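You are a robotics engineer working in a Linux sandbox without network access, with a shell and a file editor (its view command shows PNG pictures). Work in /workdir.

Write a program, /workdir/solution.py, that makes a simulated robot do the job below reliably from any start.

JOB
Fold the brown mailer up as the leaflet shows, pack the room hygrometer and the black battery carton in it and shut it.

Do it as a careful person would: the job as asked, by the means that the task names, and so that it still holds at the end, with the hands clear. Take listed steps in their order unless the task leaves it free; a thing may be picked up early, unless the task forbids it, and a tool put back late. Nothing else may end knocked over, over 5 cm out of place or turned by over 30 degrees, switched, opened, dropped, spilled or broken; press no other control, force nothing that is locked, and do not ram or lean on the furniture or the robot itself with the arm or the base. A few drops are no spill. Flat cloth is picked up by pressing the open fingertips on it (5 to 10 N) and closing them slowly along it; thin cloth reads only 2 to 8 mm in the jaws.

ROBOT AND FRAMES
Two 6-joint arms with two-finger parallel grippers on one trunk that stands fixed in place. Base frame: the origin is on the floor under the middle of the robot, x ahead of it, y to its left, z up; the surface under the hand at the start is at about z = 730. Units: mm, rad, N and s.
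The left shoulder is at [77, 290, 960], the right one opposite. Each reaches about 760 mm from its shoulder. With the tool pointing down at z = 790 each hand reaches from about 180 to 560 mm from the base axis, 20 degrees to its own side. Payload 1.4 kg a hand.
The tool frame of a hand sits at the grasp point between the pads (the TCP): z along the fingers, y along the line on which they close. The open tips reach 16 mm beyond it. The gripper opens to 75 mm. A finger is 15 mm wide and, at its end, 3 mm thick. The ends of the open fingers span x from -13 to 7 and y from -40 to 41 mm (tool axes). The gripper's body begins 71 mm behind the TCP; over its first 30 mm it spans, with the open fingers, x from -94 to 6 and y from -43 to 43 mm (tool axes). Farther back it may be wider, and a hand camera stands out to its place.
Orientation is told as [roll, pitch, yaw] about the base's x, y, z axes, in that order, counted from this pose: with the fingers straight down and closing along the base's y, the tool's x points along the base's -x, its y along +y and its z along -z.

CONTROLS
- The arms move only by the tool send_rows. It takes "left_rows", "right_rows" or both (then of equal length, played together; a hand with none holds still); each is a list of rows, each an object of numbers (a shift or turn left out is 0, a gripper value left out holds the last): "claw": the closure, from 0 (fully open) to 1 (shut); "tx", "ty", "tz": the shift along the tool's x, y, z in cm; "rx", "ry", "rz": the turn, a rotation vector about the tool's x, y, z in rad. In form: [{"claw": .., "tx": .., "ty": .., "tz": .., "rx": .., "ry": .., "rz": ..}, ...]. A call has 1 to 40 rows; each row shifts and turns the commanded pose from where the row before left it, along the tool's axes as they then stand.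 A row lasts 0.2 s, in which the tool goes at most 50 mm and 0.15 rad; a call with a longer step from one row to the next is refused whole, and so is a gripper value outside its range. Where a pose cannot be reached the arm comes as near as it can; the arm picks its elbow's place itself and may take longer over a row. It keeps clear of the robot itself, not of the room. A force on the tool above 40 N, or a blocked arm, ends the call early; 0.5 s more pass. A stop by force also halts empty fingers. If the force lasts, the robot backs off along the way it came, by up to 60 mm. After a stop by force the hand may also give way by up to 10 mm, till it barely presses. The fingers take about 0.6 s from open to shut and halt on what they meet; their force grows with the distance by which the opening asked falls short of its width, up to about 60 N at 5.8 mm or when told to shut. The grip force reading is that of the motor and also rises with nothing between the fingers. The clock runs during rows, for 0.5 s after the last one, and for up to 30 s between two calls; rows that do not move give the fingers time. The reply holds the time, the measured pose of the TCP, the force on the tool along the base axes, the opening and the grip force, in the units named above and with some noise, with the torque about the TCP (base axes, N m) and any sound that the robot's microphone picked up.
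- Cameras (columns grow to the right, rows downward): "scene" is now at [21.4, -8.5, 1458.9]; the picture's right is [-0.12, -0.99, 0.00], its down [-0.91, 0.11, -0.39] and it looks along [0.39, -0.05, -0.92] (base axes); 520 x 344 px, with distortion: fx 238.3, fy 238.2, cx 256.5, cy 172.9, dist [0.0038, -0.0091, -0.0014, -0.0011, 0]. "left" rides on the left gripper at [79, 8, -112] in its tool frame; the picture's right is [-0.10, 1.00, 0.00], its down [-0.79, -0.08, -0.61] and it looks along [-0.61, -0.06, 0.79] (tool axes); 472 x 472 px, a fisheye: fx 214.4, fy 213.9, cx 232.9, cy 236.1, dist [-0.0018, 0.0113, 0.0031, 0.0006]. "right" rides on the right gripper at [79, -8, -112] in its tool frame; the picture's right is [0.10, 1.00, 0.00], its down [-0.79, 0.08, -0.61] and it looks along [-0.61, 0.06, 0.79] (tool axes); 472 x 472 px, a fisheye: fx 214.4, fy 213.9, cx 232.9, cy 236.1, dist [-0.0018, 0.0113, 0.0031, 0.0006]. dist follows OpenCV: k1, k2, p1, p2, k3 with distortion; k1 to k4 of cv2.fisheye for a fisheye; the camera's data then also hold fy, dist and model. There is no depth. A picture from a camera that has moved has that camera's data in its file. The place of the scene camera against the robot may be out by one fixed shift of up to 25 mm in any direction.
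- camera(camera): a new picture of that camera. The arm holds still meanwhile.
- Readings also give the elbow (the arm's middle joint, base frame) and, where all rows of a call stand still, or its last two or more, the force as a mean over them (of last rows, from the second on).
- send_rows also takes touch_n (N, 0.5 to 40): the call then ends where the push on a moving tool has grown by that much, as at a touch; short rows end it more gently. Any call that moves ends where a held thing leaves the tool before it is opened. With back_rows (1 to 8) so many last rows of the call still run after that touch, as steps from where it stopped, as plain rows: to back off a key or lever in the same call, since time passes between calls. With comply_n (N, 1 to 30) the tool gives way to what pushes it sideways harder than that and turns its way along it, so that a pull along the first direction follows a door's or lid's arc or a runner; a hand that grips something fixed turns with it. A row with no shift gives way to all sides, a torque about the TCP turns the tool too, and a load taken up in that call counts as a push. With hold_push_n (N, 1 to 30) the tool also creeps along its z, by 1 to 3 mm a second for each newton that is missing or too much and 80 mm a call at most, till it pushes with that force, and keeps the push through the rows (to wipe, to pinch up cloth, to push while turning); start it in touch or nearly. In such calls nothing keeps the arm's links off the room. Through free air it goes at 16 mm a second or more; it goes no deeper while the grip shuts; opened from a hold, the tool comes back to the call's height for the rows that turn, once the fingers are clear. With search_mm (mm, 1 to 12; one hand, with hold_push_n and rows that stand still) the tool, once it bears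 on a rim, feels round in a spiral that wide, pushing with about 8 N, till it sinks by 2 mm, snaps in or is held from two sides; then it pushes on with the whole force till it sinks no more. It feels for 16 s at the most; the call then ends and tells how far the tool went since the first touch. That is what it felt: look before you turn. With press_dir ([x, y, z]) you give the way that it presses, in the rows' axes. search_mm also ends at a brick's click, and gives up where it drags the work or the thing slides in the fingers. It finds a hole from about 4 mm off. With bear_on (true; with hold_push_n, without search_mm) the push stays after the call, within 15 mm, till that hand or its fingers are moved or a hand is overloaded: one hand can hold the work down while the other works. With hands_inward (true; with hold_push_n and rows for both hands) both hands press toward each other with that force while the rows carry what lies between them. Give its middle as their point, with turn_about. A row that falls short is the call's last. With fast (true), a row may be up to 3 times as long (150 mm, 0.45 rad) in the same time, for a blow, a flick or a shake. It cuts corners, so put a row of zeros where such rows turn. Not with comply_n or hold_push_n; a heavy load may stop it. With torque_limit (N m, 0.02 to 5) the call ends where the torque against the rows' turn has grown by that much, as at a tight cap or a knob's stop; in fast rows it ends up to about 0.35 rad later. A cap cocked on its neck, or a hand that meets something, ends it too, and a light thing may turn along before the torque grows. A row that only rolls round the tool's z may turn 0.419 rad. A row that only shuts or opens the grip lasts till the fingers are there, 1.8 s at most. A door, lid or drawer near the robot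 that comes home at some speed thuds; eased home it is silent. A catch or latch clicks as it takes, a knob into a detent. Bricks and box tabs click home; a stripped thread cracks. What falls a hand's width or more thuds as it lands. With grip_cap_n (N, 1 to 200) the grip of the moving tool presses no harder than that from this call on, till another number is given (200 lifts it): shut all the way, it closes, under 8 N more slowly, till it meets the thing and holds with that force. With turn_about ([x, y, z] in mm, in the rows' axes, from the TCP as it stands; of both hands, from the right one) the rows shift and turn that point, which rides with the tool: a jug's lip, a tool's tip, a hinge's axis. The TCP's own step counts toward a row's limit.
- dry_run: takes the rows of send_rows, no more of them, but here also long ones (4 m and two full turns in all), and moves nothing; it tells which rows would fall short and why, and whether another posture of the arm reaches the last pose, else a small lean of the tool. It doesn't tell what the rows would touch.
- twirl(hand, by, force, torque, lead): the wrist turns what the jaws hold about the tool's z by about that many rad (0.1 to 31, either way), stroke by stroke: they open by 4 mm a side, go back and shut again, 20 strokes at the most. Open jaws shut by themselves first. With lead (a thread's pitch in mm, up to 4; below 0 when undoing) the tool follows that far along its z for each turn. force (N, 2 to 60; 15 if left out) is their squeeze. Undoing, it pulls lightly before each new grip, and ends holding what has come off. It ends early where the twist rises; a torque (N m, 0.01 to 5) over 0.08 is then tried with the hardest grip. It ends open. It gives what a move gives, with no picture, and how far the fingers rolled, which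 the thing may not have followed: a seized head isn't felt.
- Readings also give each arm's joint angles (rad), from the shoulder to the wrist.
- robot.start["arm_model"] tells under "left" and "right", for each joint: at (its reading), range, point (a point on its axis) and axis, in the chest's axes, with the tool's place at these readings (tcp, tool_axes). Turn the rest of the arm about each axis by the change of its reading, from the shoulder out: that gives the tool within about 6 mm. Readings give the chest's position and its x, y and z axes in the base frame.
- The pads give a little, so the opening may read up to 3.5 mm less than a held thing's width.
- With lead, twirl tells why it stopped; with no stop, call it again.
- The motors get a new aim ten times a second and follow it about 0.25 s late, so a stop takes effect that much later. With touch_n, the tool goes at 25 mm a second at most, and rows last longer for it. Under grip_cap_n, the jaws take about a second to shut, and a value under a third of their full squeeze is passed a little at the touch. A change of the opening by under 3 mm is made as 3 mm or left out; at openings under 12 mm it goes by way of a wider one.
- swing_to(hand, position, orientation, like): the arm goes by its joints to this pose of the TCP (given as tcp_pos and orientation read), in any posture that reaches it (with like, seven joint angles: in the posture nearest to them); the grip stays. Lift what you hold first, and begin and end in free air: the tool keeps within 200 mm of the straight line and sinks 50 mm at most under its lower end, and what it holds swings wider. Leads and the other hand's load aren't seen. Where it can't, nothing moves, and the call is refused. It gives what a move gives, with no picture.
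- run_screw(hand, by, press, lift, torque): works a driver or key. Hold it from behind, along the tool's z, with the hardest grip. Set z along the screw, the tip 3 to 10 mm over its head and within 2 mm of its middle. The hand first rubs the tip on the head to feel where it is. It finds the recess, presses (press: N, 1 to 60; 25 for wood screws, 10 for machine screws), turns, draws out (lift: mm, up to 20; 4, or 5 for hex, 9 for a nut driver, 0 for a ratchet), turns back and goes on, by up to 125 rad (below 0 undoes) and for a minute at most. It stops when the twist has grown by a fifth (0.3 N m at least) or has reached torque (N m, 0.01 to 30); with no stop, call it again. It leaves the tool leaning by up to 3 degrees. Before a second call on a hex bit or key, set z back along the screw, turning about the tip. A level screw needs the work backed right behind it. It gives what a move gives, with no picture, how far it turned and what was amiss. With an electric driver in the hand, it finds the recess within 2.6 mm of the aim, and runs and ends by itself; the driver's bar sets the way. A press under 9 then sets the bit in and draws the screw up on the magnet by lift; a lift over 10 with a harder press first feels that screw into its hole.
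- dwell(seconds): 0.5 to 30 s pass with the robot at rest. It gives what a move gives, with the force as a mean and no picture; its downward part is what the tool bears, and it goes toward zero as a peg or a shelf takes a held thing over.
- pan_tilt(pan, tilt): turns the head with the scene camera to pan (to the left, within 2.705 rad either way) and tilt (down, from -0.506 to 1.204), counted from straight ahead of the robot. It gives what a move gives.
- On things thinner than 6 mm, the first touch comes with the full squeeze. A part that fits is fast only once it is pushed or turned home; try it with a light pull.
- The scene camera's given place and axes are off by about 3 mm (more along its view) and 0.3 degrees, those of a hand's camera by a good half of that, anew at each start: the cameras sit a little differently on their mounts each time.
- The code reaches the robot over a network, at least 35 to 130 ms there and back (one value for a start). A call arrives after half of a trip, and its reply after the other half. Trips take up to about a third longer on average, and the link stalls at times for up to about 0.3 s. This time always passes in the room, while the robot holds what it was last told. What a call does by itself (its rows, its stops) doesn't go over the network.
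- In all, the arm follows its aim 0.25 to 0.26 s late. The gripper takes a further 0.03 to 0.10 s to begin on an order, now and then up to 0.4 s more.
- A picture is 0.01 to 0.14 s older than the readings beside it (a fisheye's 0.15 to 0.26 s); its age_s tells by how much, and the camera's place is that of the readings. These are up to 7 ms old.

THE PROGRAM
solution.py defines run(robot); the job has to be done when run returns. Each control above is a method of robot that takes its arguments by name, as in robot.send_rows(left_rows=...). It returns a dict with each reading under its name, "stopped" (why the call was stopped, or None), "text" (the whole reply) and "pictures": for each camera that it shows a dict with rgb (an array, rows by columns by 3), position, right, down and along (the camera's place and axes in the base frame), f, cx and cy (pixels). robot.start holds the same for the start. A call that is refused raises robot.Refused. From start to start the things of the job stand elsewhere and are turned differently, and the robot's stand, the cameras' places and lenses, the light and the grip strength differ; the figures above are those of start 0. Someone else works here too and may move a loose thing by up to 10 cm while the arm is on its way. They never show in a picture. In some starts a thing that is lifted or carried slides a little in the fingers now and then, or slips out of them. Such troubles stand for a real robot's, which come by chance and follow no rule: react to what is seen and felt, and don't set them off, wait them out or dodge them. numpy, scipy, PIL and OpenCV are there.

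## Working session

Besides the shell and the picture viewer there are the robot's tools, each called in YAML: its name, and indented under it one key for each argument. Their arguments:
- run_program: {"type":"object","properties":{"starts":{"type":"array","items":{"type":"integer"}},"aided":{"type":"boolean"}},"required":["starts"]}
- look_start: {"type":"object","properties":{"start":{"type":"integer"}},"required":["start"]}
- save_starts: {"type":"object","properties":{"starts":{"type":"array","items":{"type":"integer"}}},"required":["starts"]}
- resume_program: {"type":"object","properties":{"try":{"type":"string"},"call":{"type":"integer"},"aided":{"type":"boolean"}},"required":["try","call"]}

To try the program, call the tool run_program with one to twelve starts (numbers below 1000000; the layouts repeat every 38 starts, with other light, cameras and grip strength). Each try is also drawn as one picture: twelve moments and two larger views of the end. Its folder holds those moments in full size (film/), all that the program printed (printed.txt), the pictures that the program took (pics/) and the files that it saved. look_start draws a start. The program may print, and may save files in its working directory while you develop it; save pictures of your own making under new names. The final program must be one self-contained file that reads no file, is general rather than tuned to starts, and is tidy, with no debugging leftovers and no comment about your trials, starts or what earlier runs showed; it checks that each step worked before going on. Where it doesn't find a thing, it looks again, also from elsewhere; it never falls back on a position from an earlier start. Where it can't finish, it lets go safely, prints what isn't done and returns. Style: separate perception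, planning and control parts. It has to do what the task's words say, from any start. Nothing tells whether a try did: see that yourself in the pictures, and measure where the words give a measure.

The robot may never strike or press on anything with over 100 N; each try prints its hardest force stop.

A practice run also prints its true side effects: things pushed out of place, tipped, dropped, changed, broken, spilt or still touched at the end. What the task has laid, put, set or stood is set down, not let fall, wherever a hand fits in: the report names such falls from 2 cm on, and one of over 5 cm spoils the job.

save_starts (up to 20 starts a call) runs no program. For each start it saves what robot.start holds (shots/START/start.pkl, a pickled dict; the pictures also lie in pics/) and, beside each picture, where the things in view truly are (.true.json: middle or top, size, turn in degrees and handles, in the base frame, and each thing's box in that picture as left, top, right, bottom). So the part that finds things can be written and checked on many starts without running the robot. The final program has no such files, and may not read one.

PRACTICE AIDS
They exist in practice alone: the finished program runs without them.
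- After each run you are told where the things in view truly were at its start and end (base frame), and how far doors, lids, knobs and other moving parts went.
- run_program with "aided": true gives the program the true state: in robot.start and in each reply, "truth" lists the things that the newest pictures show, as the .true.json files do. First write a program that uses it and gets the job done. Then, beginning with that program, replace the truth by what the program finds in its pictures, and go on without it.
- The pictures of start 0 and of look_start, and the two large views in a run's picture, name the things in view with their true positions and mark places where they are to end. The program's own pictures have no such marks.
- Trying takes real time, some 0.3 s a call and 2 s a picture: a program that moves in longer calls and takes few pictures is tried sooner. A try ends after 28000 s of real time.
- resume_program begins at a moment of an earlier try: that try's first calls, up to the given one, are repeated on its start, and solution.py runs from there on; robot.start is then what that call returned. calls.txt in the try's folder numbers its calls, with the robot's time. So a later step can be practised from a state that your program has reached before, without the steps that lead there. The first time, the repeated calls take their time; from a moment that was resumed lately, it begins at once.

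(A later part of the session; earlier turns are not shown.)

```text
truly, at the start (base frame, mm): brown mailer middle [367.0, 66.0, 731.0], turned -108.0 degrees; room hygrometer middle [346.0, 400.0, 740.0], turned 159.0 degrees; brown mailer inside top [370.0, 65.0, 733.0], turned -108.0 degrees; black battery carton middle [346.0, -344.0, 738.0], turned -109.0 degrees; brown mailer right wall top middle [313.0, -100.0, 731.0], turned to 0.0 degrees (shut 90.0, open 0.0); brown mailer right inner wall middle [302.0, -133.0, 731.0], turned to 0.0 degrees (shut 90.0, open 0.0); brown mailer right outer wall middle [323.0, -67.0, 731.0], turned to 0.0 degrees (shut 90.0, open 0.0); brown mailer front wall middle [274.0, 96.0, 731.0], turned to 0.0 degrees (shut 90.0, open 0.0); brown mailer right back ear middle [417.0, -92.0, 731.0], turned to 0.0 degrees (shut 90.0, open 0.0); brown mailer right front ear middle [233.0, -32.0, 731.0], turned to -0.0 degrees (shut 90.0, open 0.0); brown mailer left front ear middle [316.0, 224.0, 731.0], turned to -0.0 degrees (shut 90.0, open 0.0); brown mailer left outer wall middle [410.0, 199.0, 731.0], turned to 0.0 degrees (shut 90.0, open 0.0); brown mailer left wall top middle [421.0, 232.0, 731.0], turned to 0.0 degrees (shut 90.0, open 0.0); brown mailer left inner wall middle [431.0, 265.0, 731.0], turned to 0.0 degrees (shut 90.0, open 0.0); brown mailer back wall middle [460.0, 36.0, 731.0], turned to -0.0 degrees (shut 90.0, open 0.0); brown mailer right lid wing middle [516.0, -109.0, 731.0], turned to 0.0 degrees (shut 90.0, open 0.0)
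truly, at the end (base frame, mm): brown mailer middle [380.0, 69.0, 731.0], turned -91.0 degrees; blue plug middle [424.0, -450.0, 736.0], turned 0.0 degrees; shield roof middle [445.0, 498.0, 738.0], turned -90.0 degrees; red plug middle [463.0, -478.0, 736.0], turned 0.0 degrees; spacer middle [434.0, 600.0, 743.0], turned -90.0 degrees; spacer middle [478.0, 600.0, 743.0], turned -90.0 degrees; yellow plug middle [502.0, -450.0, 736.0], turned 0.0 degrees; thumb nut middle [518.0, 470.0, 737.0], turned -90.0 degrees; thumb nut middle [518.0, 530.0, 737.0], turned -90.0 degrees; right peg strip middle [500.0, 600.0, 736.0], turned -90.0 degrees; spacer middle [522.0, 600.0, 743.0], turned -90.0 degrees; green plug middle [541.0, -480.0, 735.0], turned 0.0 degrees; brown mailer left wall top middle [382.0, 174.0, 795.0], turned to 81.2 degrees (shut 90.0, open 0.0); brown mailer left front ear middle [345.0, 174.0, 762.0], turned to 89.6 degrees (shut 90.0, open 0.0); shield base middle [465.0, 710.0, 787.0], turned -90.0 degrees; brown mailer left outer wall middle [382.0, 177.0, 763.0], turned to 89.6 degrees (shut 90.0, open 0.0)
truly, parts that move: brown mailer right wall top turns from 90 (shut) to 0 (open) degrees: 0 at the start, 0 to 98.5 on the way, 80.6 at the end; brown mailer right inner wall turns from 90 (shut) to 0 (open) degrees: 0 at the start, 0 to 109.7 on the way, 98.7 at the end; brown mailer right outer wall turns from 90 (shut) to 0 (open) degrees: 0 at the start, -0.4 to 90.4 on the way, 89.6 at the end; brown mailer front wall turns from 90 (shut) to 0 (open) degrees: 0 at the start, 0 to 147.7 on the way, 89.2 at the end; brown mailer right back ear turns from 90 (shut) to 0 (open) degrees: 0 at the start, 0 to 172 on the way, 89.6 at the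 end; brown mailer right front ear turns from 90 (shut) to 0 (open) degrees: -0 at the start, -25.6 to 169.8 on the way, 89.6 at the end; brown mailer left front ear turns from 90 (shut) to 0 (open) degrees: -0 at the start, -25.6 to 158.5 on the way, 89.6 at the end; brown mailer left outer wall turns from 90 (shut) to 0 (open) degrees: 0 at the start, -0.1 to 90.4 on the way, 89.6 at the end
The mailer is folded, packed and shut.

start 5027: the program ran to its end; ended at 742 s after 376 calls; force stops 0; side effects: none; picture: runs/135_start5027/film.png
truly, at the start (base frame, mm): brown mailer middle [341.0, 68.0, 731.0], turned -78.0 degrees; room hygrometer middle [403.0, 375.0, 740.0], turned 16.0 degrees; brown mailer inside top [345.0, 69.0, 733.0], turned -78.0 degrees; black battery carton middle [416.0, -227.0, 738.0], turned -27.0 degrees; brown mailer right front ear middle [274.0, -83.0, 731.0], turned to -0.0 degrees (shut 90.0, open 0.0); brown mailer right outer wall middle [370.0, -69.0, 731.0], turned to 0.0 degrees (shut 90.0, open 0.0); brown mailer front wall middle [246.0, 48.0, 731.0], turned to 0.0 degrees (shut 90.0, open 0.0); brown mailer right wall top middle [377.0, -103.0, 731.0], turned to 0.0 degrees (shut 90.0, open 0.0); brown mailer right inner wall middle [384.0, -136.0, 731.0], turned to 0.0 degrees (shut 90.0, open 0.0); brown mailer right back ear middle [464.0, -44.0, 731.0], turned to 0.0 degrees (shut 90.0, open 0.0); brown mailer back wall middle [438.0, 89.0, 731.0], turned to -0.0 degrees (shut 90.0, open 0.0); brown mailer left front ear middle [219.0, 181.0, 731.0], turned to -0.0 degrees (shut 90.0, open 0.0); brown mailer left outer wall middle [313.0, 205.0, 731.0], turned to 0.0 degrees (shut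 90.0, open 0.0); brown mailer right lid wing middle [558.0, -9.0, 731.0], turned to 0.0 degrees (shut 90.0, open 0.0); brown mailer left inner wall middle [299.0, 273.0, 731.0], turned to 0.0 degrees (shut 90.0, open 0.0); brown mailer left wall top middle [306.0, 240.0, 731.0], turned to 0.0 degrees (shut 90.0, open 0.0)
truly, at the end (base frame, mm): brown mailer middle [405.0, 60.0, 731.0], turned -93.0 degrees; blue plug middle [474.0, -400.0, 736.0], turned 0.0 degrees; shield roof middle [495.0, 548.0, 738.0], turned -90.0 degrees; red plug middle [513.0, -428.0, 736.0], turned 0.0 degrees; spacer middle [484.0, 650.0, 743.0], turned -90.0 degrees; thumb nut middle [568.0, 520.0, 737.0], turned -90.0 degrees; yellow plug middle [552.0, -400.0, 736.0], turned 0.0 degrees; spacer middle [528.0, 650.0, 743.0], turned -90.0 degrees; brown mailer left wall top middle [410.0, 165.0, 795.0], turned to 81.6 degrees (shut 90.0, open 0.0); brown mailer left front ear middle [373.0, 167.0, 762.0], turned to 89.6 degrees (shut 90.0, open 0.0); thumb nut middle [568.0, 580.0, 737.0], turned -90.0 degrees; brown mailer left outer wall middle [410.0, 169.0, 763.0], turned to 89.6 degrees (shut 90.0, open 0.0); right peg strip middle [550.0, 650.0, 736.0], turned -90.0 degrees; brown mailer left inner wall middle [409.0, 162.0, 764.0], turned to 97.7 degrees (shut 90.0, open 0.0); brown mailer left lid wing middle [409.0, 157.0, 769.0], turned to 89.7 degrees (shut 90.0, open 0.0); green plug middle [591.0, -430.0, 735.0], turned 0.0 degrees
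truly, parts that move: brown mailer right front ear turns from 90 (shut) to 0 (open) degrees: -0 at the start, -19.9 to 172 on the way, 89.6 at the end; brown mailer right outer wall turns from 90 (shut) to 0 (open) degrees: 0 at the start, 0 to 90.4 on the way, 89.6 at the end; brown mailer front wall turns from 90 (shut) to 0 (open) degrees: 0 at the start, 0 to 147.3 on the way, 89.2 at the end; brown mailer right wall top turns from 90 (shut) to 0 (open) degrees: 0 at the start, 0 to 99 on the way, 80.7 at the end; brown mailer right inner wall turns from 90 (shut) to 0 (open) degrees: 0 at the start, 0 to 107.7 on the way, 98.5 at the end; brown mailer right back ear turns from 90 (shut) to 0 (open) degrees: 0 at the start, 0 to 172 on the way, 89.6 at the end; brown mailer back wall turns from 90 (shut) to 0 (open) degrees: -0 at the start, -0.1 to 91.2 on the way, 91.2 at the end; brown mailer left front ear turns from 90 (shut) to 0 (open) degrees: -0 at the start, -24.5 to 172 on the way, 89.6 at the end
The mailer is folded, packed and shut.

start 5034: the program ran to its end; ended at 718 s after 383 calls; force stops 0; side effects: none; picture: runs/135_start5034/film.png
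truly, at the start (base frame, mm): brown mailer middle [357.0, 118.0, 731.0], turned -110.0 degrees; room hygrometer middle [358.0, 457.0, 740.0], turned -158.0 degrees; brown mailer inside top [361.0, 116.0, 733.0], turned -110.0 degrees; black battery carton middle [449.0, -224.0, 738.0], turned -90.0 degrees; brown mailer right wall top middle [297.0, -46.0, 731.0], turned to 0.0 degrees (shut 90.0, open 0.0); brown mailer left front ear middle [313.0, 278.0, 731.0], turned to -0.0 degrees (shut 90.0, open 0.0); brown mailer right inner wall middle [285.0, -79.0, 731.0], turned to 0.0 degrees (shut 90.0, open 0.0); brown mailer right outer wall middle [309.0, -14.0, 731.0], turned to 0.0 degrees (shut 90.0, open 0.0); brown mailer right back ear middle [401.0, -42.0, 731.0], turned to 0.0 degrees (shut 90.0, open 0.0); brown mailer left wall top middle [418.0, 282.0, 731.0], turned to 0.0 degrees (shut 90.0, open 0.0); brown mailer left outer wall middle [406.0, 249.0, 731.0], turned to 0.0 degrees (shut 90.0, open 0.0); brown mailer left inner wall middle [430.0, 314.0, 731.0], turned to 0.0 degrees (shut 90.0, open 0.0); brown mailer right front ear middle [220.0, 25.0, 731.0], turned to -0.0 degrees (shut 90.0, open 0.0); brown mailer front wall middle [266.0, 152.0, 731.0], turned to 0.0 degrees (shut 90.0, open 0.0); brown mailer right lid wing middle [499.0, -64.0, 731.0], turned to 0.0 degrees (shut 90.0, open 0.0); brown mailer back wall middle [449.0, 83.0, 731.0], turned to -0.0 degrees (shut 90.0, open 0.0)
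truly, at the end (base frame, mm): brown mailer middle [378.0, 58.0, 731.0], turned -93.0 degrees; black battery carton middle [366.0, 10.0, 741.0], turned -5.0 degrees; blue plug middle [474.0, -350.0, 736.0], turned 0.0 degrees; shield roof middle [495.0, 598.0, 738.0], turned -90.0 degrees; red plug middle [513.0, -378.0, 736.0], turned 0.0 degrees; brown mailer left wall top middle [383.0, 163.0, 795.0], turned to 81.8 degrees (shut 90.0, open 0.0); brown mailer left front ear middle [346.0, 165.0, 762.0], turned to 89.6 degrees (shut 90.0, open 0.0); spacer middle [484.0, 700.0, 743.0], turned -90.0 degrees; thumb nut middle [568.0, 570.0, 737.0], turned -90.0 degrees; brown mailer left outer wall middle [383.0, 167.0, 763.0], turned to 89.6 degrees (shut 90.0, open 0.0); yellow plug middle [552.0, -350.0, 736.0], turned 0.0 degrees; brown mailer left inner wall middle [383.0, 160.0, 764.0], turned to 97.5 degrees (shut 90.0, open 0.0); brown mailer left lid wing middle [383.0, 155.0, 769.0], turned to 90.6 degrees (shut 90.0, open 0.0); thumb nut middle [568.0, 630.0, 737.0], turned -90.0 degrees; spacer middle [528.0, 700.0, 743.0], turned -90.0 degrees; green plug middle [591.0, -380.0, 735.0], turned 0.0 degrees
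truly, parts that move: brown mailer right wall top turns from 90 (shut) to 0 (open) degrees: 0 at the start, 0 to 98.4 on the way, 80.6 at the end; brown mailer left front ear turns from 90 (shut) to 0 (open) degrees: -0 at the start, -24.3 to 171 on the way, 89.6 at the end; brown mailer right inner wall turns from 90 (shut) to 0 (open) degrees: 0 at the start, 0 to 110.5 on the way, 98.7 at the end; brown mailer right outer wall turns from 90 (shut) to 0 (open) degrees: 0 at the start, -0.1 to 90.4 on the way, 89.6 at the end; brown mailer right back ear turns from 90 (shut) to 0 (open) degrees: 0 at the start, 0 to 172 on the way, 89.6 at the end; brown mailer left wall top turns from 90 (shut) to 0 (open) degrees: 0 at the start, 0 to 99.4 on the way, 81.8 at the end; brown mailer left outer wall turns from 90 (shut) to 0 (open) degrees: 0 at the start, 0 to 90.4 on the way, 89.6 at the end; brown mailer left inner wall turns from 90 (shut) to 0 (open) degrees: 0 at the start, 0 to 108.8 on the way, 97.5 at the end
Trouble in packing the battery carton: the black battery carton is not where it was
The mailer is folded, packed and shut.

start 5038: the program ran to its end; ended at 748 s after 374 calls; force stops 0; side effects: none; picture: runs/135_start5038/film.png
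truly, at the start (base frame, mm): brown mailer middle [399.0, 198.0, 731.0], turned -60.0 degrees; room hygrometer middle [385.0, 477.0, 740.0], turned 33.0 degrees; brown mailer inside top [403.0, 200.0, 733.0], turned -60.0 degrees; black battery carton middle [356.0, -237.0, 738.0], turned 122.0 degrees; brown mailer left outer wall middle [330.0, 319.0, 731.0], turned to 0.0 degrees (shut 90.0, open 0.0); brown mailer left wall top middle [313.0, 350.0, 731.0], turned to 0.0 degrees (shut 90.0, open 0.0); brown mailer left inner wall middle [296.0, 380.0, 731.0], turned to 0.0 degrees (shut 90.0, open 0.0); brown mailer left back ear middle [417.0, 363.0, 731.0], turned to 0.0 degrees (shut 90.0, open 0.0); brown mailer left front ear middle [249.0, 267.0, 731.0], turned to -0.0 degrees (shut 90.0, open 0.0); brown mailer right front ear middle [382.0, 33.0, 731.0], turned to -0.0 degrees (shut 90.0, open 0.0); brown mailer back wall middle [485.0, 246.0, 731.0], turned to -0.0 degrees (shut 90.0, open 0.0); brown mailer front wall middle [314.0, 149.0, 731.0], turned to 0.0 degrees (shut 90.0, open 0.0); brown mailer left lid wing middle [510.0, 399.0, 731.0], turned to 0.0 degrees (shut 90.0, open 0.0); brown mailer right outer wall middle [469.0, 76.0, 731.0], turned to 0.0 degrees (shut 90.0, open 0.0); brown mailer right wall top middle [486.0, 46.0, 731.0], turned to 0.0 degrees (shut 90.0, open 0.0); brown mailer lid middle [568.0, 294.0, 731.0], turned to 0.0 degrees (shut 90.0, open 0.0)
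truly, at the end (base frame, mm): blue plug middle [424.0, -350.0, 736.0], turned 0.0 degrees; shield roof middle [445.0, 598.0, 738.0], turned -90.0 degrees; red plug middle [463.0, -378.0, 736.0], turned 0.0 degrees; thumb nut middle [518.0, 570.0, 737.0], turned -90.0 degrees; yellow plug middle [502.0, -350.0, 736.0], turned 0.0 degrees; thumb nut middle [518.0, 630.0, 737.0], turned -90.0 degrees; brown mailer left wall top middle [384.0, 161.0, 795.0], turned to 81.1 degrees (shut 90.0, open 0.0); green plug middle [541.0, -380.0, 735.0], turned 0.0 degrees; spacer middle [478.0, 700.0, 743.0], turned -90.0 degrees; brown mailer left front ear middle [347.0, 163.0, 762.0], turned to 89.6 degrees (shut 90.0, open 0.0); brown mailer left outer wall middle [384.0, 165.0, 763.0], turned to 89.6 degrees (shut 90.0, open 0.0); brown mailer left inner wall middle [384.0, 158.0, 765.0], turned to 98.1 degrees (shut 90.0, open 0.0); brown mailer left lid wing middle [384.0, 153.0, 769.0], turned to 89.6 degrees (shut 90.0, open 0.0); right peg strip middle [500.0, 700.0, 736.0], turned -90.0 degrees; spacer middle [522.0, 700.0, 743.0], turned -90.0 degrees; solar cell middle [578.0, 600.0, 735.0], turned -90.0 degrees
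truly, parts that move: brown mailer left outer wall turns from 90 (shut) to 0 (open) degrees: 0 at the start, -0.7 to 90.4 on the way, 89.6 at the end; brown mailer left wall top turns from 90 (shut) to 0 (open) degrees: 0 at the start, 0 to 99.1 on the way, 81.1 at the end; brown mailer left inner wall turns from 90 (shut) to 0 (open) degrees: 0 at the start, 0 to 110.8 on the way, 98.1 at the end; brown mailer left back ear turns from 90 (shut) to 0 (open) degrees: 0 at the start, 0 to 172 on the way, 89.6 at the end; brown mailer left front ear turns from 90 (shut) to 0 (open) degrees: -0 at the start, -27.7 to 172 on the way, 89.6 at the end; brown mailer right front ear turns from 90 (shut) to 0 (open) degrees: -0 at the start, -22.7 to 171.8 on the way, 89.6 at the end; brown mailer back wall turns from 90 (shut) to 0 (open) degrees: -0 at the start, -0 to 91.2 on the way, 91.2 at the end; brown mailer front wall turns from 90 (shut) to 0 (open) degrees: 0 at the start, 0 to 148.4 on the way, 89.2 at the end
The mailer is folded, packed and shut.

start 5041: the program ran to its end; ended at 752 s after 403 calls; force stops 0; side effects: none; picture: runs/135_start5041/film.png
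truly, at the start (base frame, mm): brown mailer middle [310.0, 91.0, 731.0], turned -112.0 degrees; room hygrometer middle [346.0, 425.0, 740.0], turned -19.0 degrees; brown mailer inside top [314.0, 90.0, 733.0], turned -112.0 degrees; black battery carton middle [397.0, -221.0, 738.0], turned -36.0 degrees; brown mailer right outer wall middle [258.0, -39.0, 731.0], turned to 0.0 degrees (shut 90.0, open 0.0); brown mailer left wall top middle [374.0, 254.0, 731.0], turned to 0.0 degrees (shut 90.0, open 0.0); brown mailer left inner wall middle [387.0, 286.0, 731.0], turned to 0.0 degrees (shut 90.0, open 0.0); brown mailer right wall top middle [246.0, -71.0, 731.0], turned to 0.0 degrees (shut 90.0, open 0.0); brown mailer left outer wall middle [361.0, 221.0, 731.0], turned to 0.0 degrees (shut 90.0, open 0.0); brown mailer right inner wall middle [233.0, -103.0, 731.0], turned to 0.0 degrees (shut 90.0, open 0.0); brown mailer right back ear middle [350.0, -70.0, 731.0], turned to 0.0 degrees (shut 90.0, open 0.0); brown mailer right front ear middle [170.0, 2.0, 731.0], turned to -0.0 degrees (shut 90.0, open 0.0); brown mailer left back ear middle [450.0, 181.0, 731.0], turned to 0.0 degrees (shut 90.0, open 0.0); brown mailer left front ear middle [270.0, 252.0, 731.0], turned to -0.0 degrees (shut 90.0, open 0.0); brown mailer back wall middle [401.0, 55.0, 731.0], turned to -0.0 degrees (shut 90.0, open 0.0); brown mailer front wall middle [219.0, 127.0, 731.0], turned to 0.0 degrees (shut 90.0, open 0.0)
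truly, at the end (base frame, mm): brown mailer middle [383.0, 60.0, 731.0], turned -92.0 degrees; black battery carton middle [371.0, 13.0, 741.0], turned -3.0 degrees; blue plug middle [424.0, -350.0, 736.0], turned 0.0 degrees; shield roof middle [445.0, 598.0, 738.0], turned -90.0 degrees; red plug middle [463.0, -378.0, 736.0], turned 0.0 degrees; thumb nut middle [518.0, 570.0, 737.0], turned -90.0 degrees; yellow plug middle [502.0, -350.0, 736.0], turned 0.0 degrees; thumb nut middle [518.0, 630.0, 737.0], turned -90.0 degrees; brown mailer left wall top middle [388.0, 165.0, 795.0], turned to 82.4 degrees (shut 90.0, open 0.0); green plug middle [541.0, -380.0, 735.0], turned 0.0 degrees; spacer middle [478.0, 700.0, 743.0], turned -90.0 degrees; brown mailer left front ear middle [351.0, 167.0, 762.0], turned to 89.6 degrees (shut 90.0, open 0.0); brown mailer left outer wall middle [388.0, 168.0, 763.0], turned to 89.6 degrees (shut 90.0, open 0.0); brown mailer left inner wall middle [388.0, 161.0, 764.0], turned to 96.9 degrees (shut 90.0, open 0.0); brown mailer left lid wing middle [387.0, 157.0, 769.0], turned to 90.6 degrees (shut 90.0, open 0.0); right peg strip middle [500.0, 700.0, 736.0], turned -90.0 degrees
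truly, parts that move: brown mailer right outer wall turns from 90 (shut) to 0 (open) degrees: 0 at the start, -0.5 to 90.4 on the way, 89.6 at the end; brown mailer left wall top turns from 90 (shut) to 0 (open) degrees: 0 at the start, 0 to 99.6 on the way, 82.4 at the end; brown mailer left inner wall turns from 90 (shut) to 0 (open) degrees: 0 at the start, 0 to 108.7 on the way, 96.9 at the end; brown mailer right wall top turns from 90 (shut) to 0 (open) degrees: 0 at the start, 0 to 99.1 on the way, 80.8 at the end; brown mailer left outer wall turns from 90 (shut) to 0 (open) degrees: 0 at the start, 0 to 90.4 on the way, 89.6 at the end; brown mailer right inner wall turns from 90 (shut) to 0 (open) degrees: 0 at the start, 0 to 107.3 on the way, 98.5 at the end; brown mailer right back ear turns from 90 (shut) to 0 (open) degrees: 0 at the start, 0 to 172 on the way, 89.6 at the end; brown mailer right front ear turns from 90 (shut) to 0 (open) degrees: -0 at the start, -27.3 to 172 on the way, 89.6 at the end
Trouble in packing the hygrometer: stopped in row 11 (left hand): the held thing left the tool; the commanded pose is now the measured one
The mailer is folded, packed and shut.

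start 5048: the program ran to its end; ended at 760 s after 407 calls; force stops 0; side effects: none; picture: runs/135_start5048/film.png
truly, at the start (base frame, mm): brown mailer middle [403.0, -67.0, 731.0], turned -103.0 degrees; room hygrometer middle [456.0, 305.0, 740.0], turned -108.0 degrees; brown mailer inside top [407.0, -68.0, 733.0], turned -103.0 degrees; black battery carton middle [478.0, -382.0, 738.0], turned -84.0 degrees; brown mailer right outer wall middle [371.0, -204.0, 731.0], turned to 0.0 degrees (shut 90.0, open 0.0); brown mailer left front ear middle [339.0, 86.0, 731.0], turned to -0.0 degrees (shut 90.0, open 0.0); brown mailer right wall top middle [363.0, -237.0, 731.0], turned to 0.0 degrees (shut 90.0, open 0.0); brown mailer right front ear middle [278.0, -176.0, 731.0], turned to -0.0 degrees (shut 90.0, open 0.0); brown mailer right inner wall middle [355.0, -271.0, 731.0], turned to 0.0 degrees (shut 90.0, open 0.0); brown mailer front wall middle [308.0, -45.0, 731.0], turned to 0.0 degrees (shut 90.0, open 0.0); brown mailer left outer wall middle [435.0, 69.0, 731.0], turned to 0.0 degrees (shut 90.0, open 0.0); brown mailer right back ear middle [466.0, -221.0, 731.0], turned to 0.0 degrees (shut 90.0, open 0.0); brown mailer left wall top middle [443.0, 103.0, 731.0], turned to 0.0 degrees (shut 90.0, open 0.0); brown mailer left inner wall middle [450.0, 136.0, 731.0], turned to 0.0 degrees (shut 90.0, open 0.0); brown mailer back wall middle [498.0, -90.0, 731.0], turned to -0.0 degrees (shut 90.0, open 0.0); brown mailer left back ear middle [528.0, 42.0, 731.0], turned to 0.0 degrees (shut 90.0, open 0.0)
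truly, at the end (base frame, mm): brown mailer middle [435.0, -17.0, 731.0], turned -90.0 degrees; black battery carton middle [426.0, -64.0, 741.0], turned -2.0 degrees; blue plug middle [524.0, -500.0, 736.0], turned 0.0 degrees; spacer middle [534.0, 550.0, 743.0], turned -90.0 degrees; shield roof middle [545.0, 448.0, 738.0], turned -90.0 degrees; red plug middle [563.0, -528.0, 736.0], turned 0.0 degrees; spacer middle [578.0, 550.0, 743.0], turned -90.0 degrees; yellow plug middle [602.0, -500.0, 736.0], turned 0.0 degrees; right peg strip middle [600.0, 550.0, 736.0], turned -90.0 degrees; shield base middle [565.0, 660.0, 787.0], turned -90.0 degrees; brown mailer right wall top middle [434.0, -123.0, 795.0], turned to 82.0 degrees (shut 90.0, open 0.0); thumb nut middle [618.0, 480.0, 737.0], turned -90.0 degrees; thumb nut middle [618.0, 420.0, 737.0], turned -90.0 degrees; spacer middle [622.0, 550.0, 743.0], turned -90.0 degrees; brown mailer right outer wall middle [434.0, -126.0, 763.0], turned to 89.6 degrees (shut 90.0, open 0.0); brown mailer right inner wall middle [434.0, -119.0, 764.0], turned to 97.3 degrees (shut 90.0, open 0.0)
truly, parts that move: brown mailer right outer wall turns from 90 (shut) to 0 (open) degrees: 0 at the start, -1.7 to 90.4 on the way, 89.6 at the end; brown mailer left front ear turns from 90 (shut) to 0 (open) degrees: -0 at the start, -26.5 to 166.2 on the way, 89.6 at the end; brown mailer right wall top turns from 90 (shut) to 0 (open) degrees: 0 at the start, 0 to 98.9 on the way, 82 at the end; brown mailer right front ear turns from 90 (shut) to 0 (open) degrees: -0 at the start, -26.5 to 165.7 on the way, 89.6 at the end; brown mailer right inner wall turns from 90 (shut) to 0 (open) degrees: 0 at the start, 0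 to 104 on the way, 97.3 at the end; brown mailer front wall turns from 90 (shut) to 0 (open) degrees: 0 at the start, 0 to 148 on the way, 89.2 at the end; brown mailer left outer wall turns from 90 (shut) to 0 (open) degrees: 0 at the start, 0 to 90.4 on the way, 89.6 at the end; brown mailer right back ear turns from 90 (shut) to 0 (open) degrees: 0 at the start, 0 to 172 on the way, 89.6 at the end
The mailer is folded, packed and shut.
```

```bash
cd /workdir && cat dev/verify.py && python3 dev/verify.py 135; ls runs/135_start5021; cat runs/135_start5021/printed.txt | head
```

```text
"""per start: last scene picture the program took (packed, lid open), last hand picture (shut), film's end"""
import sys,glob,cv2,numpy as np
tiles=[]
for d in sorted(glob.glob(f'/workdir/runs/{int(sys.argv[1]):03d}_start*')):
    sc=cv2.imread(sorted(glob.glob(d+'/pics/*_scene.png'))[-1]);h,w=sc.shape[:2]
    a=cv2.resize(sc[int(h*.28):int(h*.66),int(w*.33):int(w*.63)],(216,180),interpolation=cv2.INTER_CUBIC)
    hd=cv2.imread(sorted(glob.glob(d+'/pics/*.png'))[-1]);b=cv2.resize(hd[20:380,60:420],(180,180),interpolation=cv2.INTER_AREA)
    im=cv2.imread(sorted(glob.glob(d+'/film/*.png'))[-1]);h,w=im.shape[:2]
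    c=cv2.resize(im[int(h*.28):int(h*.66),int(w*.33):int(w*.63)],(216,180),interpolation=cv2.INTER_CUBIC)
    t=np.hstack([a,b,c]);cv2.putText(t,d.split('start')[1],(4,18),0,.6,(0,255,255),2);tiles.append(t)
if len(tiles)%2: tiles.append(tiles[0]*0)
cv2.imwrite('/tmp/verify.png',np.vstack([np.hstack(tiles[i:i+2]) for i in range(0,len(tiles),2)]))
calls.txt
film
film.png
pics
printed.txt
solution.py
The mailer is folded, packed and shut.
```

View /tmp/verify.png

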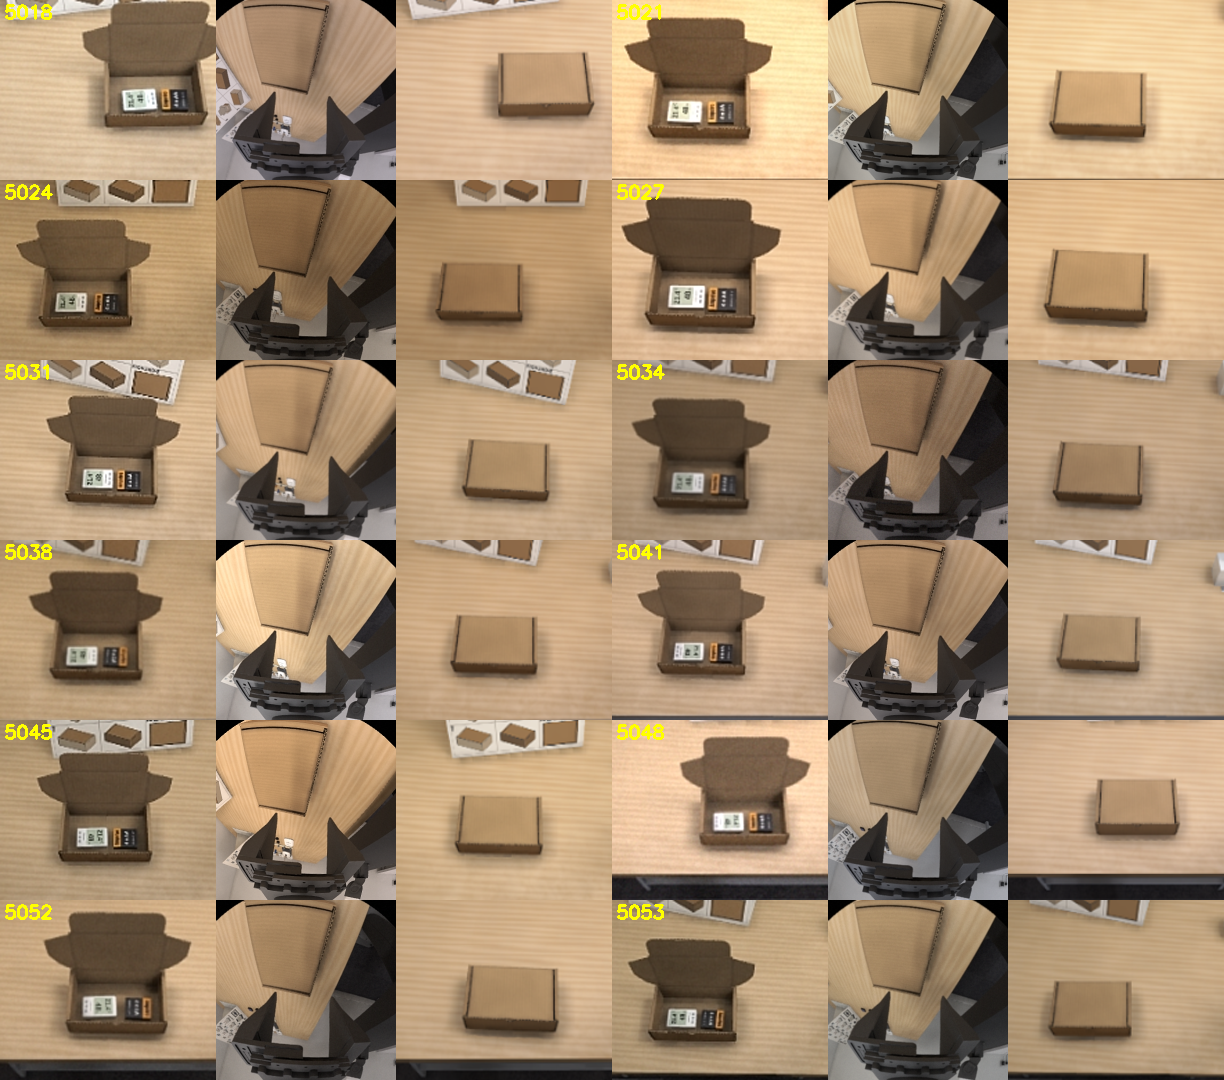

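```bash
cd /workdir && sed -n 1535,1700p solution.py
```

```text
        doubt(name)
    rig.search()
    for hand, side in SIDE.items():
        overlook(rig, hand, 300, np.clip(rig.belief.place[1] + 110 * side, -200, 200))
        picture = rig.picture(hand)
        for name in names:
            if name[0] != OTHER[hand][0]:
                doubt(name)
                rig.look(hand, [{}, *fold_choices(name)], picture)
        rig.park(hand)


def measure(rig, hand, name, *angles):
    """The angle of a fold, which should lie near one of these."""
    rig.belief.expect(7, **{name: angles[0]})
    rig.see(hand, [{name: angle} for angle in angles])
    return rig.belief.folds[name]


def catch_up(rig):
    """Makes up for what friction holds two sliding hands back, but does not squeeze what lies between them."""
    goals = np.array([rig.aim(hand)[0] for hand in SIDE])
    line = unit(goals[1] - goals[0])
    for _ in range(3):
        lags = (goals - [rig.where(hand)[0] for hand in SIDE]) * vec(1, 1, 0)
        lags -= np.outer((lags - lags.mean(0)) @ line, line)
        if norm(lags, axis=1).max() > 8:
            rig.play({hand: [Key(rig.aim(hand)[0] + lag * min(1, 20 / (norm(lag) + 1)), pace=8)]
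                      for hand, lag in zip(SIDE, lags)}, rest=2)


def drag(rig, grips, place):
    """Slides the flat blank to a place, between two fingertips that stand on the table at its rim."""
    belief, down = rig.belief, -6 * UP
    nooks = {hand: nook for hand, (nook, _) in grips.items()}
    starts = {hand: nook.spot - 20 * nook.way for hand, nook in nooks.items()}
    squeeze = {hand: 3 * unit(nooks[OTHER[hand]].spot - nook.spot) for hand, nook in nooks.items()}
    before = belief.place
    rig.play({hand: [hover(starts[hand] + 70 * UP, axes)] for hand, (_, axes) in grips.items()})
    for hand in SIDE:
        rig.see(hand)
    if norm(belief.place - before) > 25:
        return
    rig.play({hand: [Key(start + 12 * UP, gap=0), Key(start, rows=2), Key(force=down)] for hand, start in starts.items()}, rest=2)
    spots = {hand: nook.spot + rig.where(hand)[0][2] * UP for hand, nook in nooks.items()}
    with suppress(Trouble):
        rig.play({hand: [Key(spots[hand], force=down + squeeze[hand] + 1.5 * nook.way, rows=5),
                         *slide_keys(belief, place, spots[hand], axes, down + squeeze[hand], 3.4)]
                  for hand, (nook, axes) in grips.items()}, rest=2)
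        catch_up(rig)
    belief.move_to(place, 10, 4)
    ends = {hand: rig.where(hand)[0] * vec(1, 1, 0) - 7 * nook.way for hand, nook in nooks.items()}
    rig.play({hand: [Key(end, force=-2 * UP, rows=3), Key(end + 70 * UP, force=NO_FORCE), Key(gap=OPEN, rows=2)]
              for hand, end in ends.items()})
    for hand in SIDE:
        rig.see(hand)


def carry(rig, hands, place):
    """Slides the box that these hands hold to a place."""
    rig.play({hand: [Key(force=NO_FORCE, rows=2), *slide_keys(rig.belief, place, *rig.aim(hand)),
                     Key(force=rig.force(hand), rows=2)] for hand in hands}, rest=2)
    rig.belief.move_to(place, 6, 3)
    rig.see(hands[0])


def pinch_front(rig, hand):
    """One fingertip pins the blank behind the front crease; the other takes the front wall's free edge
    and levers it up. Each time the wall stays higher, until its edge slides into the jaws."""
    def edge():
        return front_point(-PINCH_U * SIDE[hand], WALL, rig.belief.folds["F"])

    def inner(gap):
        return finger(axes, gap, Y, 6)

    lean, axes = -4, pinch_axes(hand, -4)
    rig.approach(hand, hover(edge() - 6 * Y + 30 * UP, axes, finger(axes, OPEN, -Y, 6)))
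    first, spot = rig.belief.folds["F"], edge() * vec(1, 1, 0) - 6 * Y
    gap = min(OPEN, 6 - HALF_WIDTH - spot[1])
    rig.trim(hand, Key(spot + 12 * UP, gap=gap, tip=finger(axes, gap, -Y, 6)), rest=2)
    rig.trim(hand, Key(spot, rows=2), Key(force=-22 * UP), rest=2)
    down = -UP * 26 / np.clip(rig.push(hand), 26, 34)
    rig.move(hand, Key(force=22 * down))
    while lean < 3 and rig.torque(hand)[0] < -0.1:
        lean += 0.6
        rig.move(hand, Key(axes=pinch_axes(hand, lean)))
    rig.move(hand, Key(gap=0, rows=1), rest=3, grip_cap_n=7)
    pivot = rig.aim(hand, inner(gap))[0]
    for more, force, options in ((3, 22, {}), (10, 22, {"grip_cap_n": 17}), (24, 20, {}), (42, 18, {})):
        try:
            rig.move(hand, Key(pivot, pinch_axes(hand, lean + more), force * down, tip=inner(rig.gap(hand)), rows=3), rest=0, **options)
        except Trouble:
            if norm(down) < 0.7:
                raise
            down = 0.85 * down
    rig.move(hand, Key(pivot, tip=inner(rig.gap(hand)), rows=2))
    shut = rig.gap(hand) < 12
    rig.move(hand, Key(pivot, force=-12 * UP, gap=OPEN, tip=inner(OPEN), rows=4), Key(pivot + 20 * UP, force=NO_FORCE), rest=0)
    rig.move(hand, Key(pivot + 70 * UP, pinch_axes(hand, 5)), grip_cap_n=200)
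    rig.belief.disturb(12, 2)
    return measure(rig, hand, "F", *((68, 50, 30) if shut and first > 15 else (first + 10, first + 22, first)), 0)


def hold_front(rig, hand):
    """Holds the blank by its front wall. Returns the angle at which that wall stood by itself."""
    rest = rig.belief.folds["F"]
    v = front_point(0, WALL / 2, rest)[1]
    above = front_grip(hand, v, 95)
    rig.approach(hand, hover(above.p, above.axes))
    rig.trim(hand, Key(front_grip(hand, v).p, gap=60))
    rig.move(hand, Key(front_grip(hand).p, gap=0, rows=5), rest=3, grip_cap_n=200)
    grip(rig, hand)
    rig.move(hand, Key(force=-8 * UP))
    rig.belief.expect(4, F=89)
    rig.belief.disturb(3, 1)
    return rest


def leave_front(rig, hand, rest):
    p = rig.aim(hand)[0] + (front_point(0, WALL / 2, rest)[1] + HALF_WIDTH) * Y
    rig.move(hand, Key(force=NO_FORCE), Key(p, gap=60, rows=3), Key(p + 70 * UP), Key(gap=OPEN, rows=1))
    rig.belief.disturb(4, 1)
    measure(rig, hand, "F", rest, rest + 6, rest - 6)


def pin_blank(rig, hand):
    key = pin_key(hand)
    rig.approach(hand, hover(key.p + 90 * UP, key.axes))
    rig.trim(hand, Key(key.p + 8 * UP, gap=40), Key(key.p, rows=2), Key(force=-20 * UP), rest=2)


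def press_front(rig, hand, goal):
    """Bends the front wall in to an angle while the other hand pins the blank and watches.
    Returns the angle to which the wall springs back."""
    upright, edge = front_push_key(hand, 90), front_point(0, WALL, min(rig.belief.folds["F"], 90))
    start = upright.p + (edge[1] + HALF_WIDTH - 10) * Y
    rig.approach(hand, hover(start + 40 * UP, upright.axes, upright.tip))
    rig.trim(hand, Key(start), *(front_push_key(hand, *how) for how in ((90, 1), (105, 2), (120, 3), (132, 4), (140, 7))), rest=2)
    rig.belief.disturb(3, 1)
    rig.belief.expect(4, F=138, lfe=-6, rfe=-6)
    rig.look(OTHER[hand])
    low = rig.height(hand) - (goal - rig.belief.folds["F"]) * rad(FRONT_LEVER) * 0.8
    for step in range(1, 10):
        if rig.height(hand) > low + 0.6:
            rig.move(hand, front_push_key(hand, 140 + 2 * step, 7 + 1.5 * step), rest=2)
    rig.move(hand, *(front_push_key(hand, angle) for angle in (130, 115, 100, 85)), Key(start), Key(start + 45 * UP))
    rig.belief.disturb(4, 2)
    rig.belief.expect(7, F=86, lfe=-10, rfe=-10)
    rig.see(hand, [{}, dict(F=79, lfe=-3, rfe=-3), dict(F=90, lfe=-28, rfe=-28)])
    return rig.belief.folds["F"]


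def tilted(rig, hand, angle, force):
    """The held box tilted about its bottom edge on this hand's side."""
    return turned(*rig.aim(hand), at(hand, HALF_LENGTH, 0, 0), about(-SIDE[hand] * Y, angle), -force * UP)


def reach_under(rig, hand, rim, u, v):
    """The other hand tilts the box while this hand's shut fingers slip under a flap's rim, up to (u, v)."""
    holder = OTHER[hand]
    rig.trim(hand, Key(at(hand, rim + 25, v, 45), gap=0, tip=TIP, rows=3))
    level = Key(*rig.aim(holder), rig.force(holder))
    rig.move(hand, Key(at(hand, rim + 30, v, 22)), rest=0)
    rig.move(holder, tilted(rig, holder, 9, 3), rest=2)
    rig.move(hand, Key(at(hand, rim + 5, v, 13)), Key(at(hand, u, v, 11)), rest=2)
    rig.move(holder, level)
```

```bash
cd /workdir && sed -n 2135,2353p solution.py
```

```text
    def __init__(self, rig):
        self.rig, self.done = rig, []
        self.first_hand, self.wall_hand = "left", None

    @property
    def folds(self):
        return self.rig.belief.folds

    def better_place(self, needs):
        """Where the box should go for the next step; None if it lies well enough."""
        table, belief = self.rig.table(), self.rig.belief
        cost, place = needs.best_place(table, belief)
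        near = norm((place - belief.place)[:2]) < 10 and abs(wrapped(place[2] - belief.place[2])) < 3.5
        return None if near or needs.cost_here(table, belief) < cost + 5 else place

    def shift(self, needs, *holders):
        for _ in range(3):
            place = self.better_place(needs)
            if place is None:
                return
            if len(holders) == 1:
                self.rig.park(OTHER[holders[0]])
            carry(self.rig, holders, place)

    def lay_out(self, hand):
        """Drags the blank to where this hand can work on the front wall."""
        belief, idle = self.rig.belief, 0
        for _ in range(8):
            before, place = belief.place, self.better_place(pinch_needs(hand))
            if place is None or idle == 2:
                break
            drag(self.rig, *next_drag(belief, self.rig.table(), place))
            idle += int(norm(belief.place - before) < 5)
        self.rig.park(OTHER[hand])

    def survey(self):
        rig = self.rig
        rig.park(*SIDE)
        for tilt in (1.1, 0.95, 1.2):
            rig.robot.pan_tilt(pan=0, tilt=tilt)
            rig.overview = rig.picture("scene")
            guesses = blank_guesses(rig.top_view("scene", rig.overview, *WHOLE_TABLE))
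            rig.belief.move_to(guesses[0], 25, 4)
            if rig.look("scene", picture=rig.overview, places=guesses):
                spots = {item: spot_item(rig, "scene", item, picture=rig.overview) for item in (HYGROMETER, CARTON)}
                rig.first_seen = placed(BLANK, rig.belief.place), [item.corners(spot) for item, spot in spots.items() if spot is not None]
                return
        raise Trouble("the mailer was not found")

    def raise_front(self):
        rig = self.rig
        costs = {hand: pinch_needs(hand).best_place(rig.table(), rig.belief)[0] for hand in SIDE}
        hand = self.first_hand = min(costs, key=costs.get)
        for _ in range(7):
            self.lay_out(hand)
            if pinch_front(rig, hand) > 55:
                return
        raise Trouble("the front wall does not stay up")

    def set_front(self):
        rig = self.rig
        if self.folds["F"] < 55:
            self.raise_front()
        hand, goal = self.first_hand, 148
        if self.better_place(ear_needs(OTHER[hand])) is not None:
            rest = hold_front(rig, hand)
            self.shift(ear_needs(OTHER[hand]), hand)
            leave_front(rig, hand, rest)
        pin_blank(rig, OTHER[hand])
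        for _ in range(4):
            rest = press_front(rig, hand, goal)
            if rest > 84.7:
                return let_go(rig, OTHER[hand], 90)
            goal += min(4, (85.5 - rest) / 0.65)
        raise Trouble("the front wall does not stay upright")

    def fold_ears(self, hand, last):
        rig, holder = self.rig, OTHER[hand]
        rig.park(hand)
        rest = hold_front(rig, holder)
        self.shift(ear_needs(hand), holder)
        for name, fold in ((hand[0] + "fe", fold_front_ear), (hand[0] + "be", fold_back_ear)):
            for _ in range(3):
                if self.folds[name] < 83:
                    fold(rig, hand)
            if self.folds[name] < 78:
                raise Trouble("an ear does not stay folded")
        self.shift(raise_needs() if last else ear_needs(holder), holder)
        leave_front(rig, holder, rest)

    def first_ears(self):
        self.fold_ears(OTHER[self.first_hand], False)

    def second_ears(self):
        self.fold_ears(self.first_hand, True)

    def first_wall(self):
        rig, hand = self.rig, OTHER[self.first_hand]
        if self.wall_hand:
            return
        rig.park(OTHER[hand])
        hold_back_ear(rig, hand)
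        turn_back(rig, hand)
        while self.folds["B"] < UPRIGHT - 10:
            hand = OTHER[hand]
            hold_back_ear(rig, hand)
            self.shift(roll_needs(), hand, OTHER[hand])
            let_go(rig, OTHER[hand])
            turn_back(rig, hand)
        clamp_ears(rig, OTHER[hand])
        roll_in(rig, hand)
        self.wall_hand = hand
        leave_wall(rig, hand)
        let_go(rig, OTHER[hand], 100)

    def second_wall(self):
        rig, hand = self.rig, OTHER[self.wall_hand]
        hold_wall(rig, self.wall_hand)
        self.shift(roll_needs(), self.wall_hand)
        roll_in(rig, hand)
        leave_wall(rig, hand)
        self.shift(shut_needs(), self.wall_hand)
        leave_wall(rig, self.wall_hand)

    def pack(self, item):
        rig = self.rig
        for _ in range(5):
            rig.park(*SIDE)
            rig.search()
            spot = find_item(rig, item)
            target = in_box_frame(rig.belief, spot)
            hand = "left" if target[0] < 0 else "right"
            if lies_inside(item, target):
                return
            if abs(target[0]) < HALF_LENGTH and abs(target[1]) < HALF_WIDTH:
                nudge(rig, hand, item, target)
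            else:
                put_in(rig, hand, item, pick(rig, hand, item, spot))
        raise Trouble(f"the {item.name} does not lie in the box")

    def pack_hygrometer(self):
        self.pack(HYGROMETER)

    def pack_carton(self):
        self.pack(CARTON)

    def fold_wings(self):
        rig = self.rig
        rig.park(*SIDE)
        for hand in ("right", "left"):
            hold_lid(rig, OTHER[hand])
            if not any(self.folds[hand[0] + "w"] > 80 or fold_wing(rig, hand) > 80 for _ in range(3)):
                raise Trouble("a wing does not stay folded")
            let_go(rig, OTHER[hand], 80)
            rig.park("left")

    def tuck_in(self):
        rig = self.rig
        if min(self.folds["lw"], self.folds["rw"]) < 75:
            self.fold_wings()
        hold_wing(rig, "left")
        if self.folds["T"] < 30:
            crease_tuck(rig, "right")
        wedge_tuck(rig, "right")
        leave_wing(rig, "left")
        swing_lid(rig, "right")

    def shut(self):
        rig = self.rig
        if self.folds["L"] < 62:
            self.tuck_in()
        else:
            rig.approach("right", over_lid("right"))
        if not any(press_lid(rig, "right", force) for force in (12, 18)):
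            raise Trouble("the lid does not stay shut")
        rig.park(*SIDE)

    STAGES = [
        (survey, "finding the mailer", []),
        (raise_front, "raising the front wall", ["F"]),
        (set_front, "setting the front wall upright", ["F"]),
        (first_ears, "folding the ears of one side", ["F", "lfe", "lbe", "rfe", "rbe"]),
        (second_ears, "folding the ears of the other side", ["F", "lfe", "lbe", "rfe", "rbe"]),
        (first_wall, "rolling one side wall", ["F", "B"]),
        (second_wall, "rolling the other side wall", ["lo", "ro"]),
        (pack_hygrometer, "packing the hygrometer", ["L"]),
        (pack_carton, "packing the battery carton", ["L"]),
        (fold_wings, "folding the lid's wings", ["L", "lw", "rw"]),
        (shut, "shutting the lid", ["L", "T"]),
    ]

    def attempt(self, stage, title, unsure):
        """Runs a stage; after trouble the hands draw back and it starts again from what is then seen."""
        for again in range(6):
            try:
                if again and unsure:
                    take_stock(self.rig, unsure)
                stage(self)
                return True
            except (Trouble, self.rig.robot.Refused) as trouble:
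                self.report(f"Trouble in {title}: {trouble}")
            for hand in sorted(SIDE, key=lambda hand: self.rig.gap(hand) < 12 and self.rig.squeeze(hand) > 20):
                withdraw(self.rig, hand)
        return False

    report = staticmethod(print)

    def run(self):
        for stage, title, unsure in self.STAGES:
            if title not in self.done:
                if not self.attempt(stage, title, unsure):
                    break
                self.done.append(title)
        undone = [title for _, title, _ in self.STAGES if title not in self.done]
        self.report("Not done: " + "; ".join(undone) if undone else "The mailer is folded, packed and shut.")


def run(robot):
    Job(Rig(robot)).run()
```

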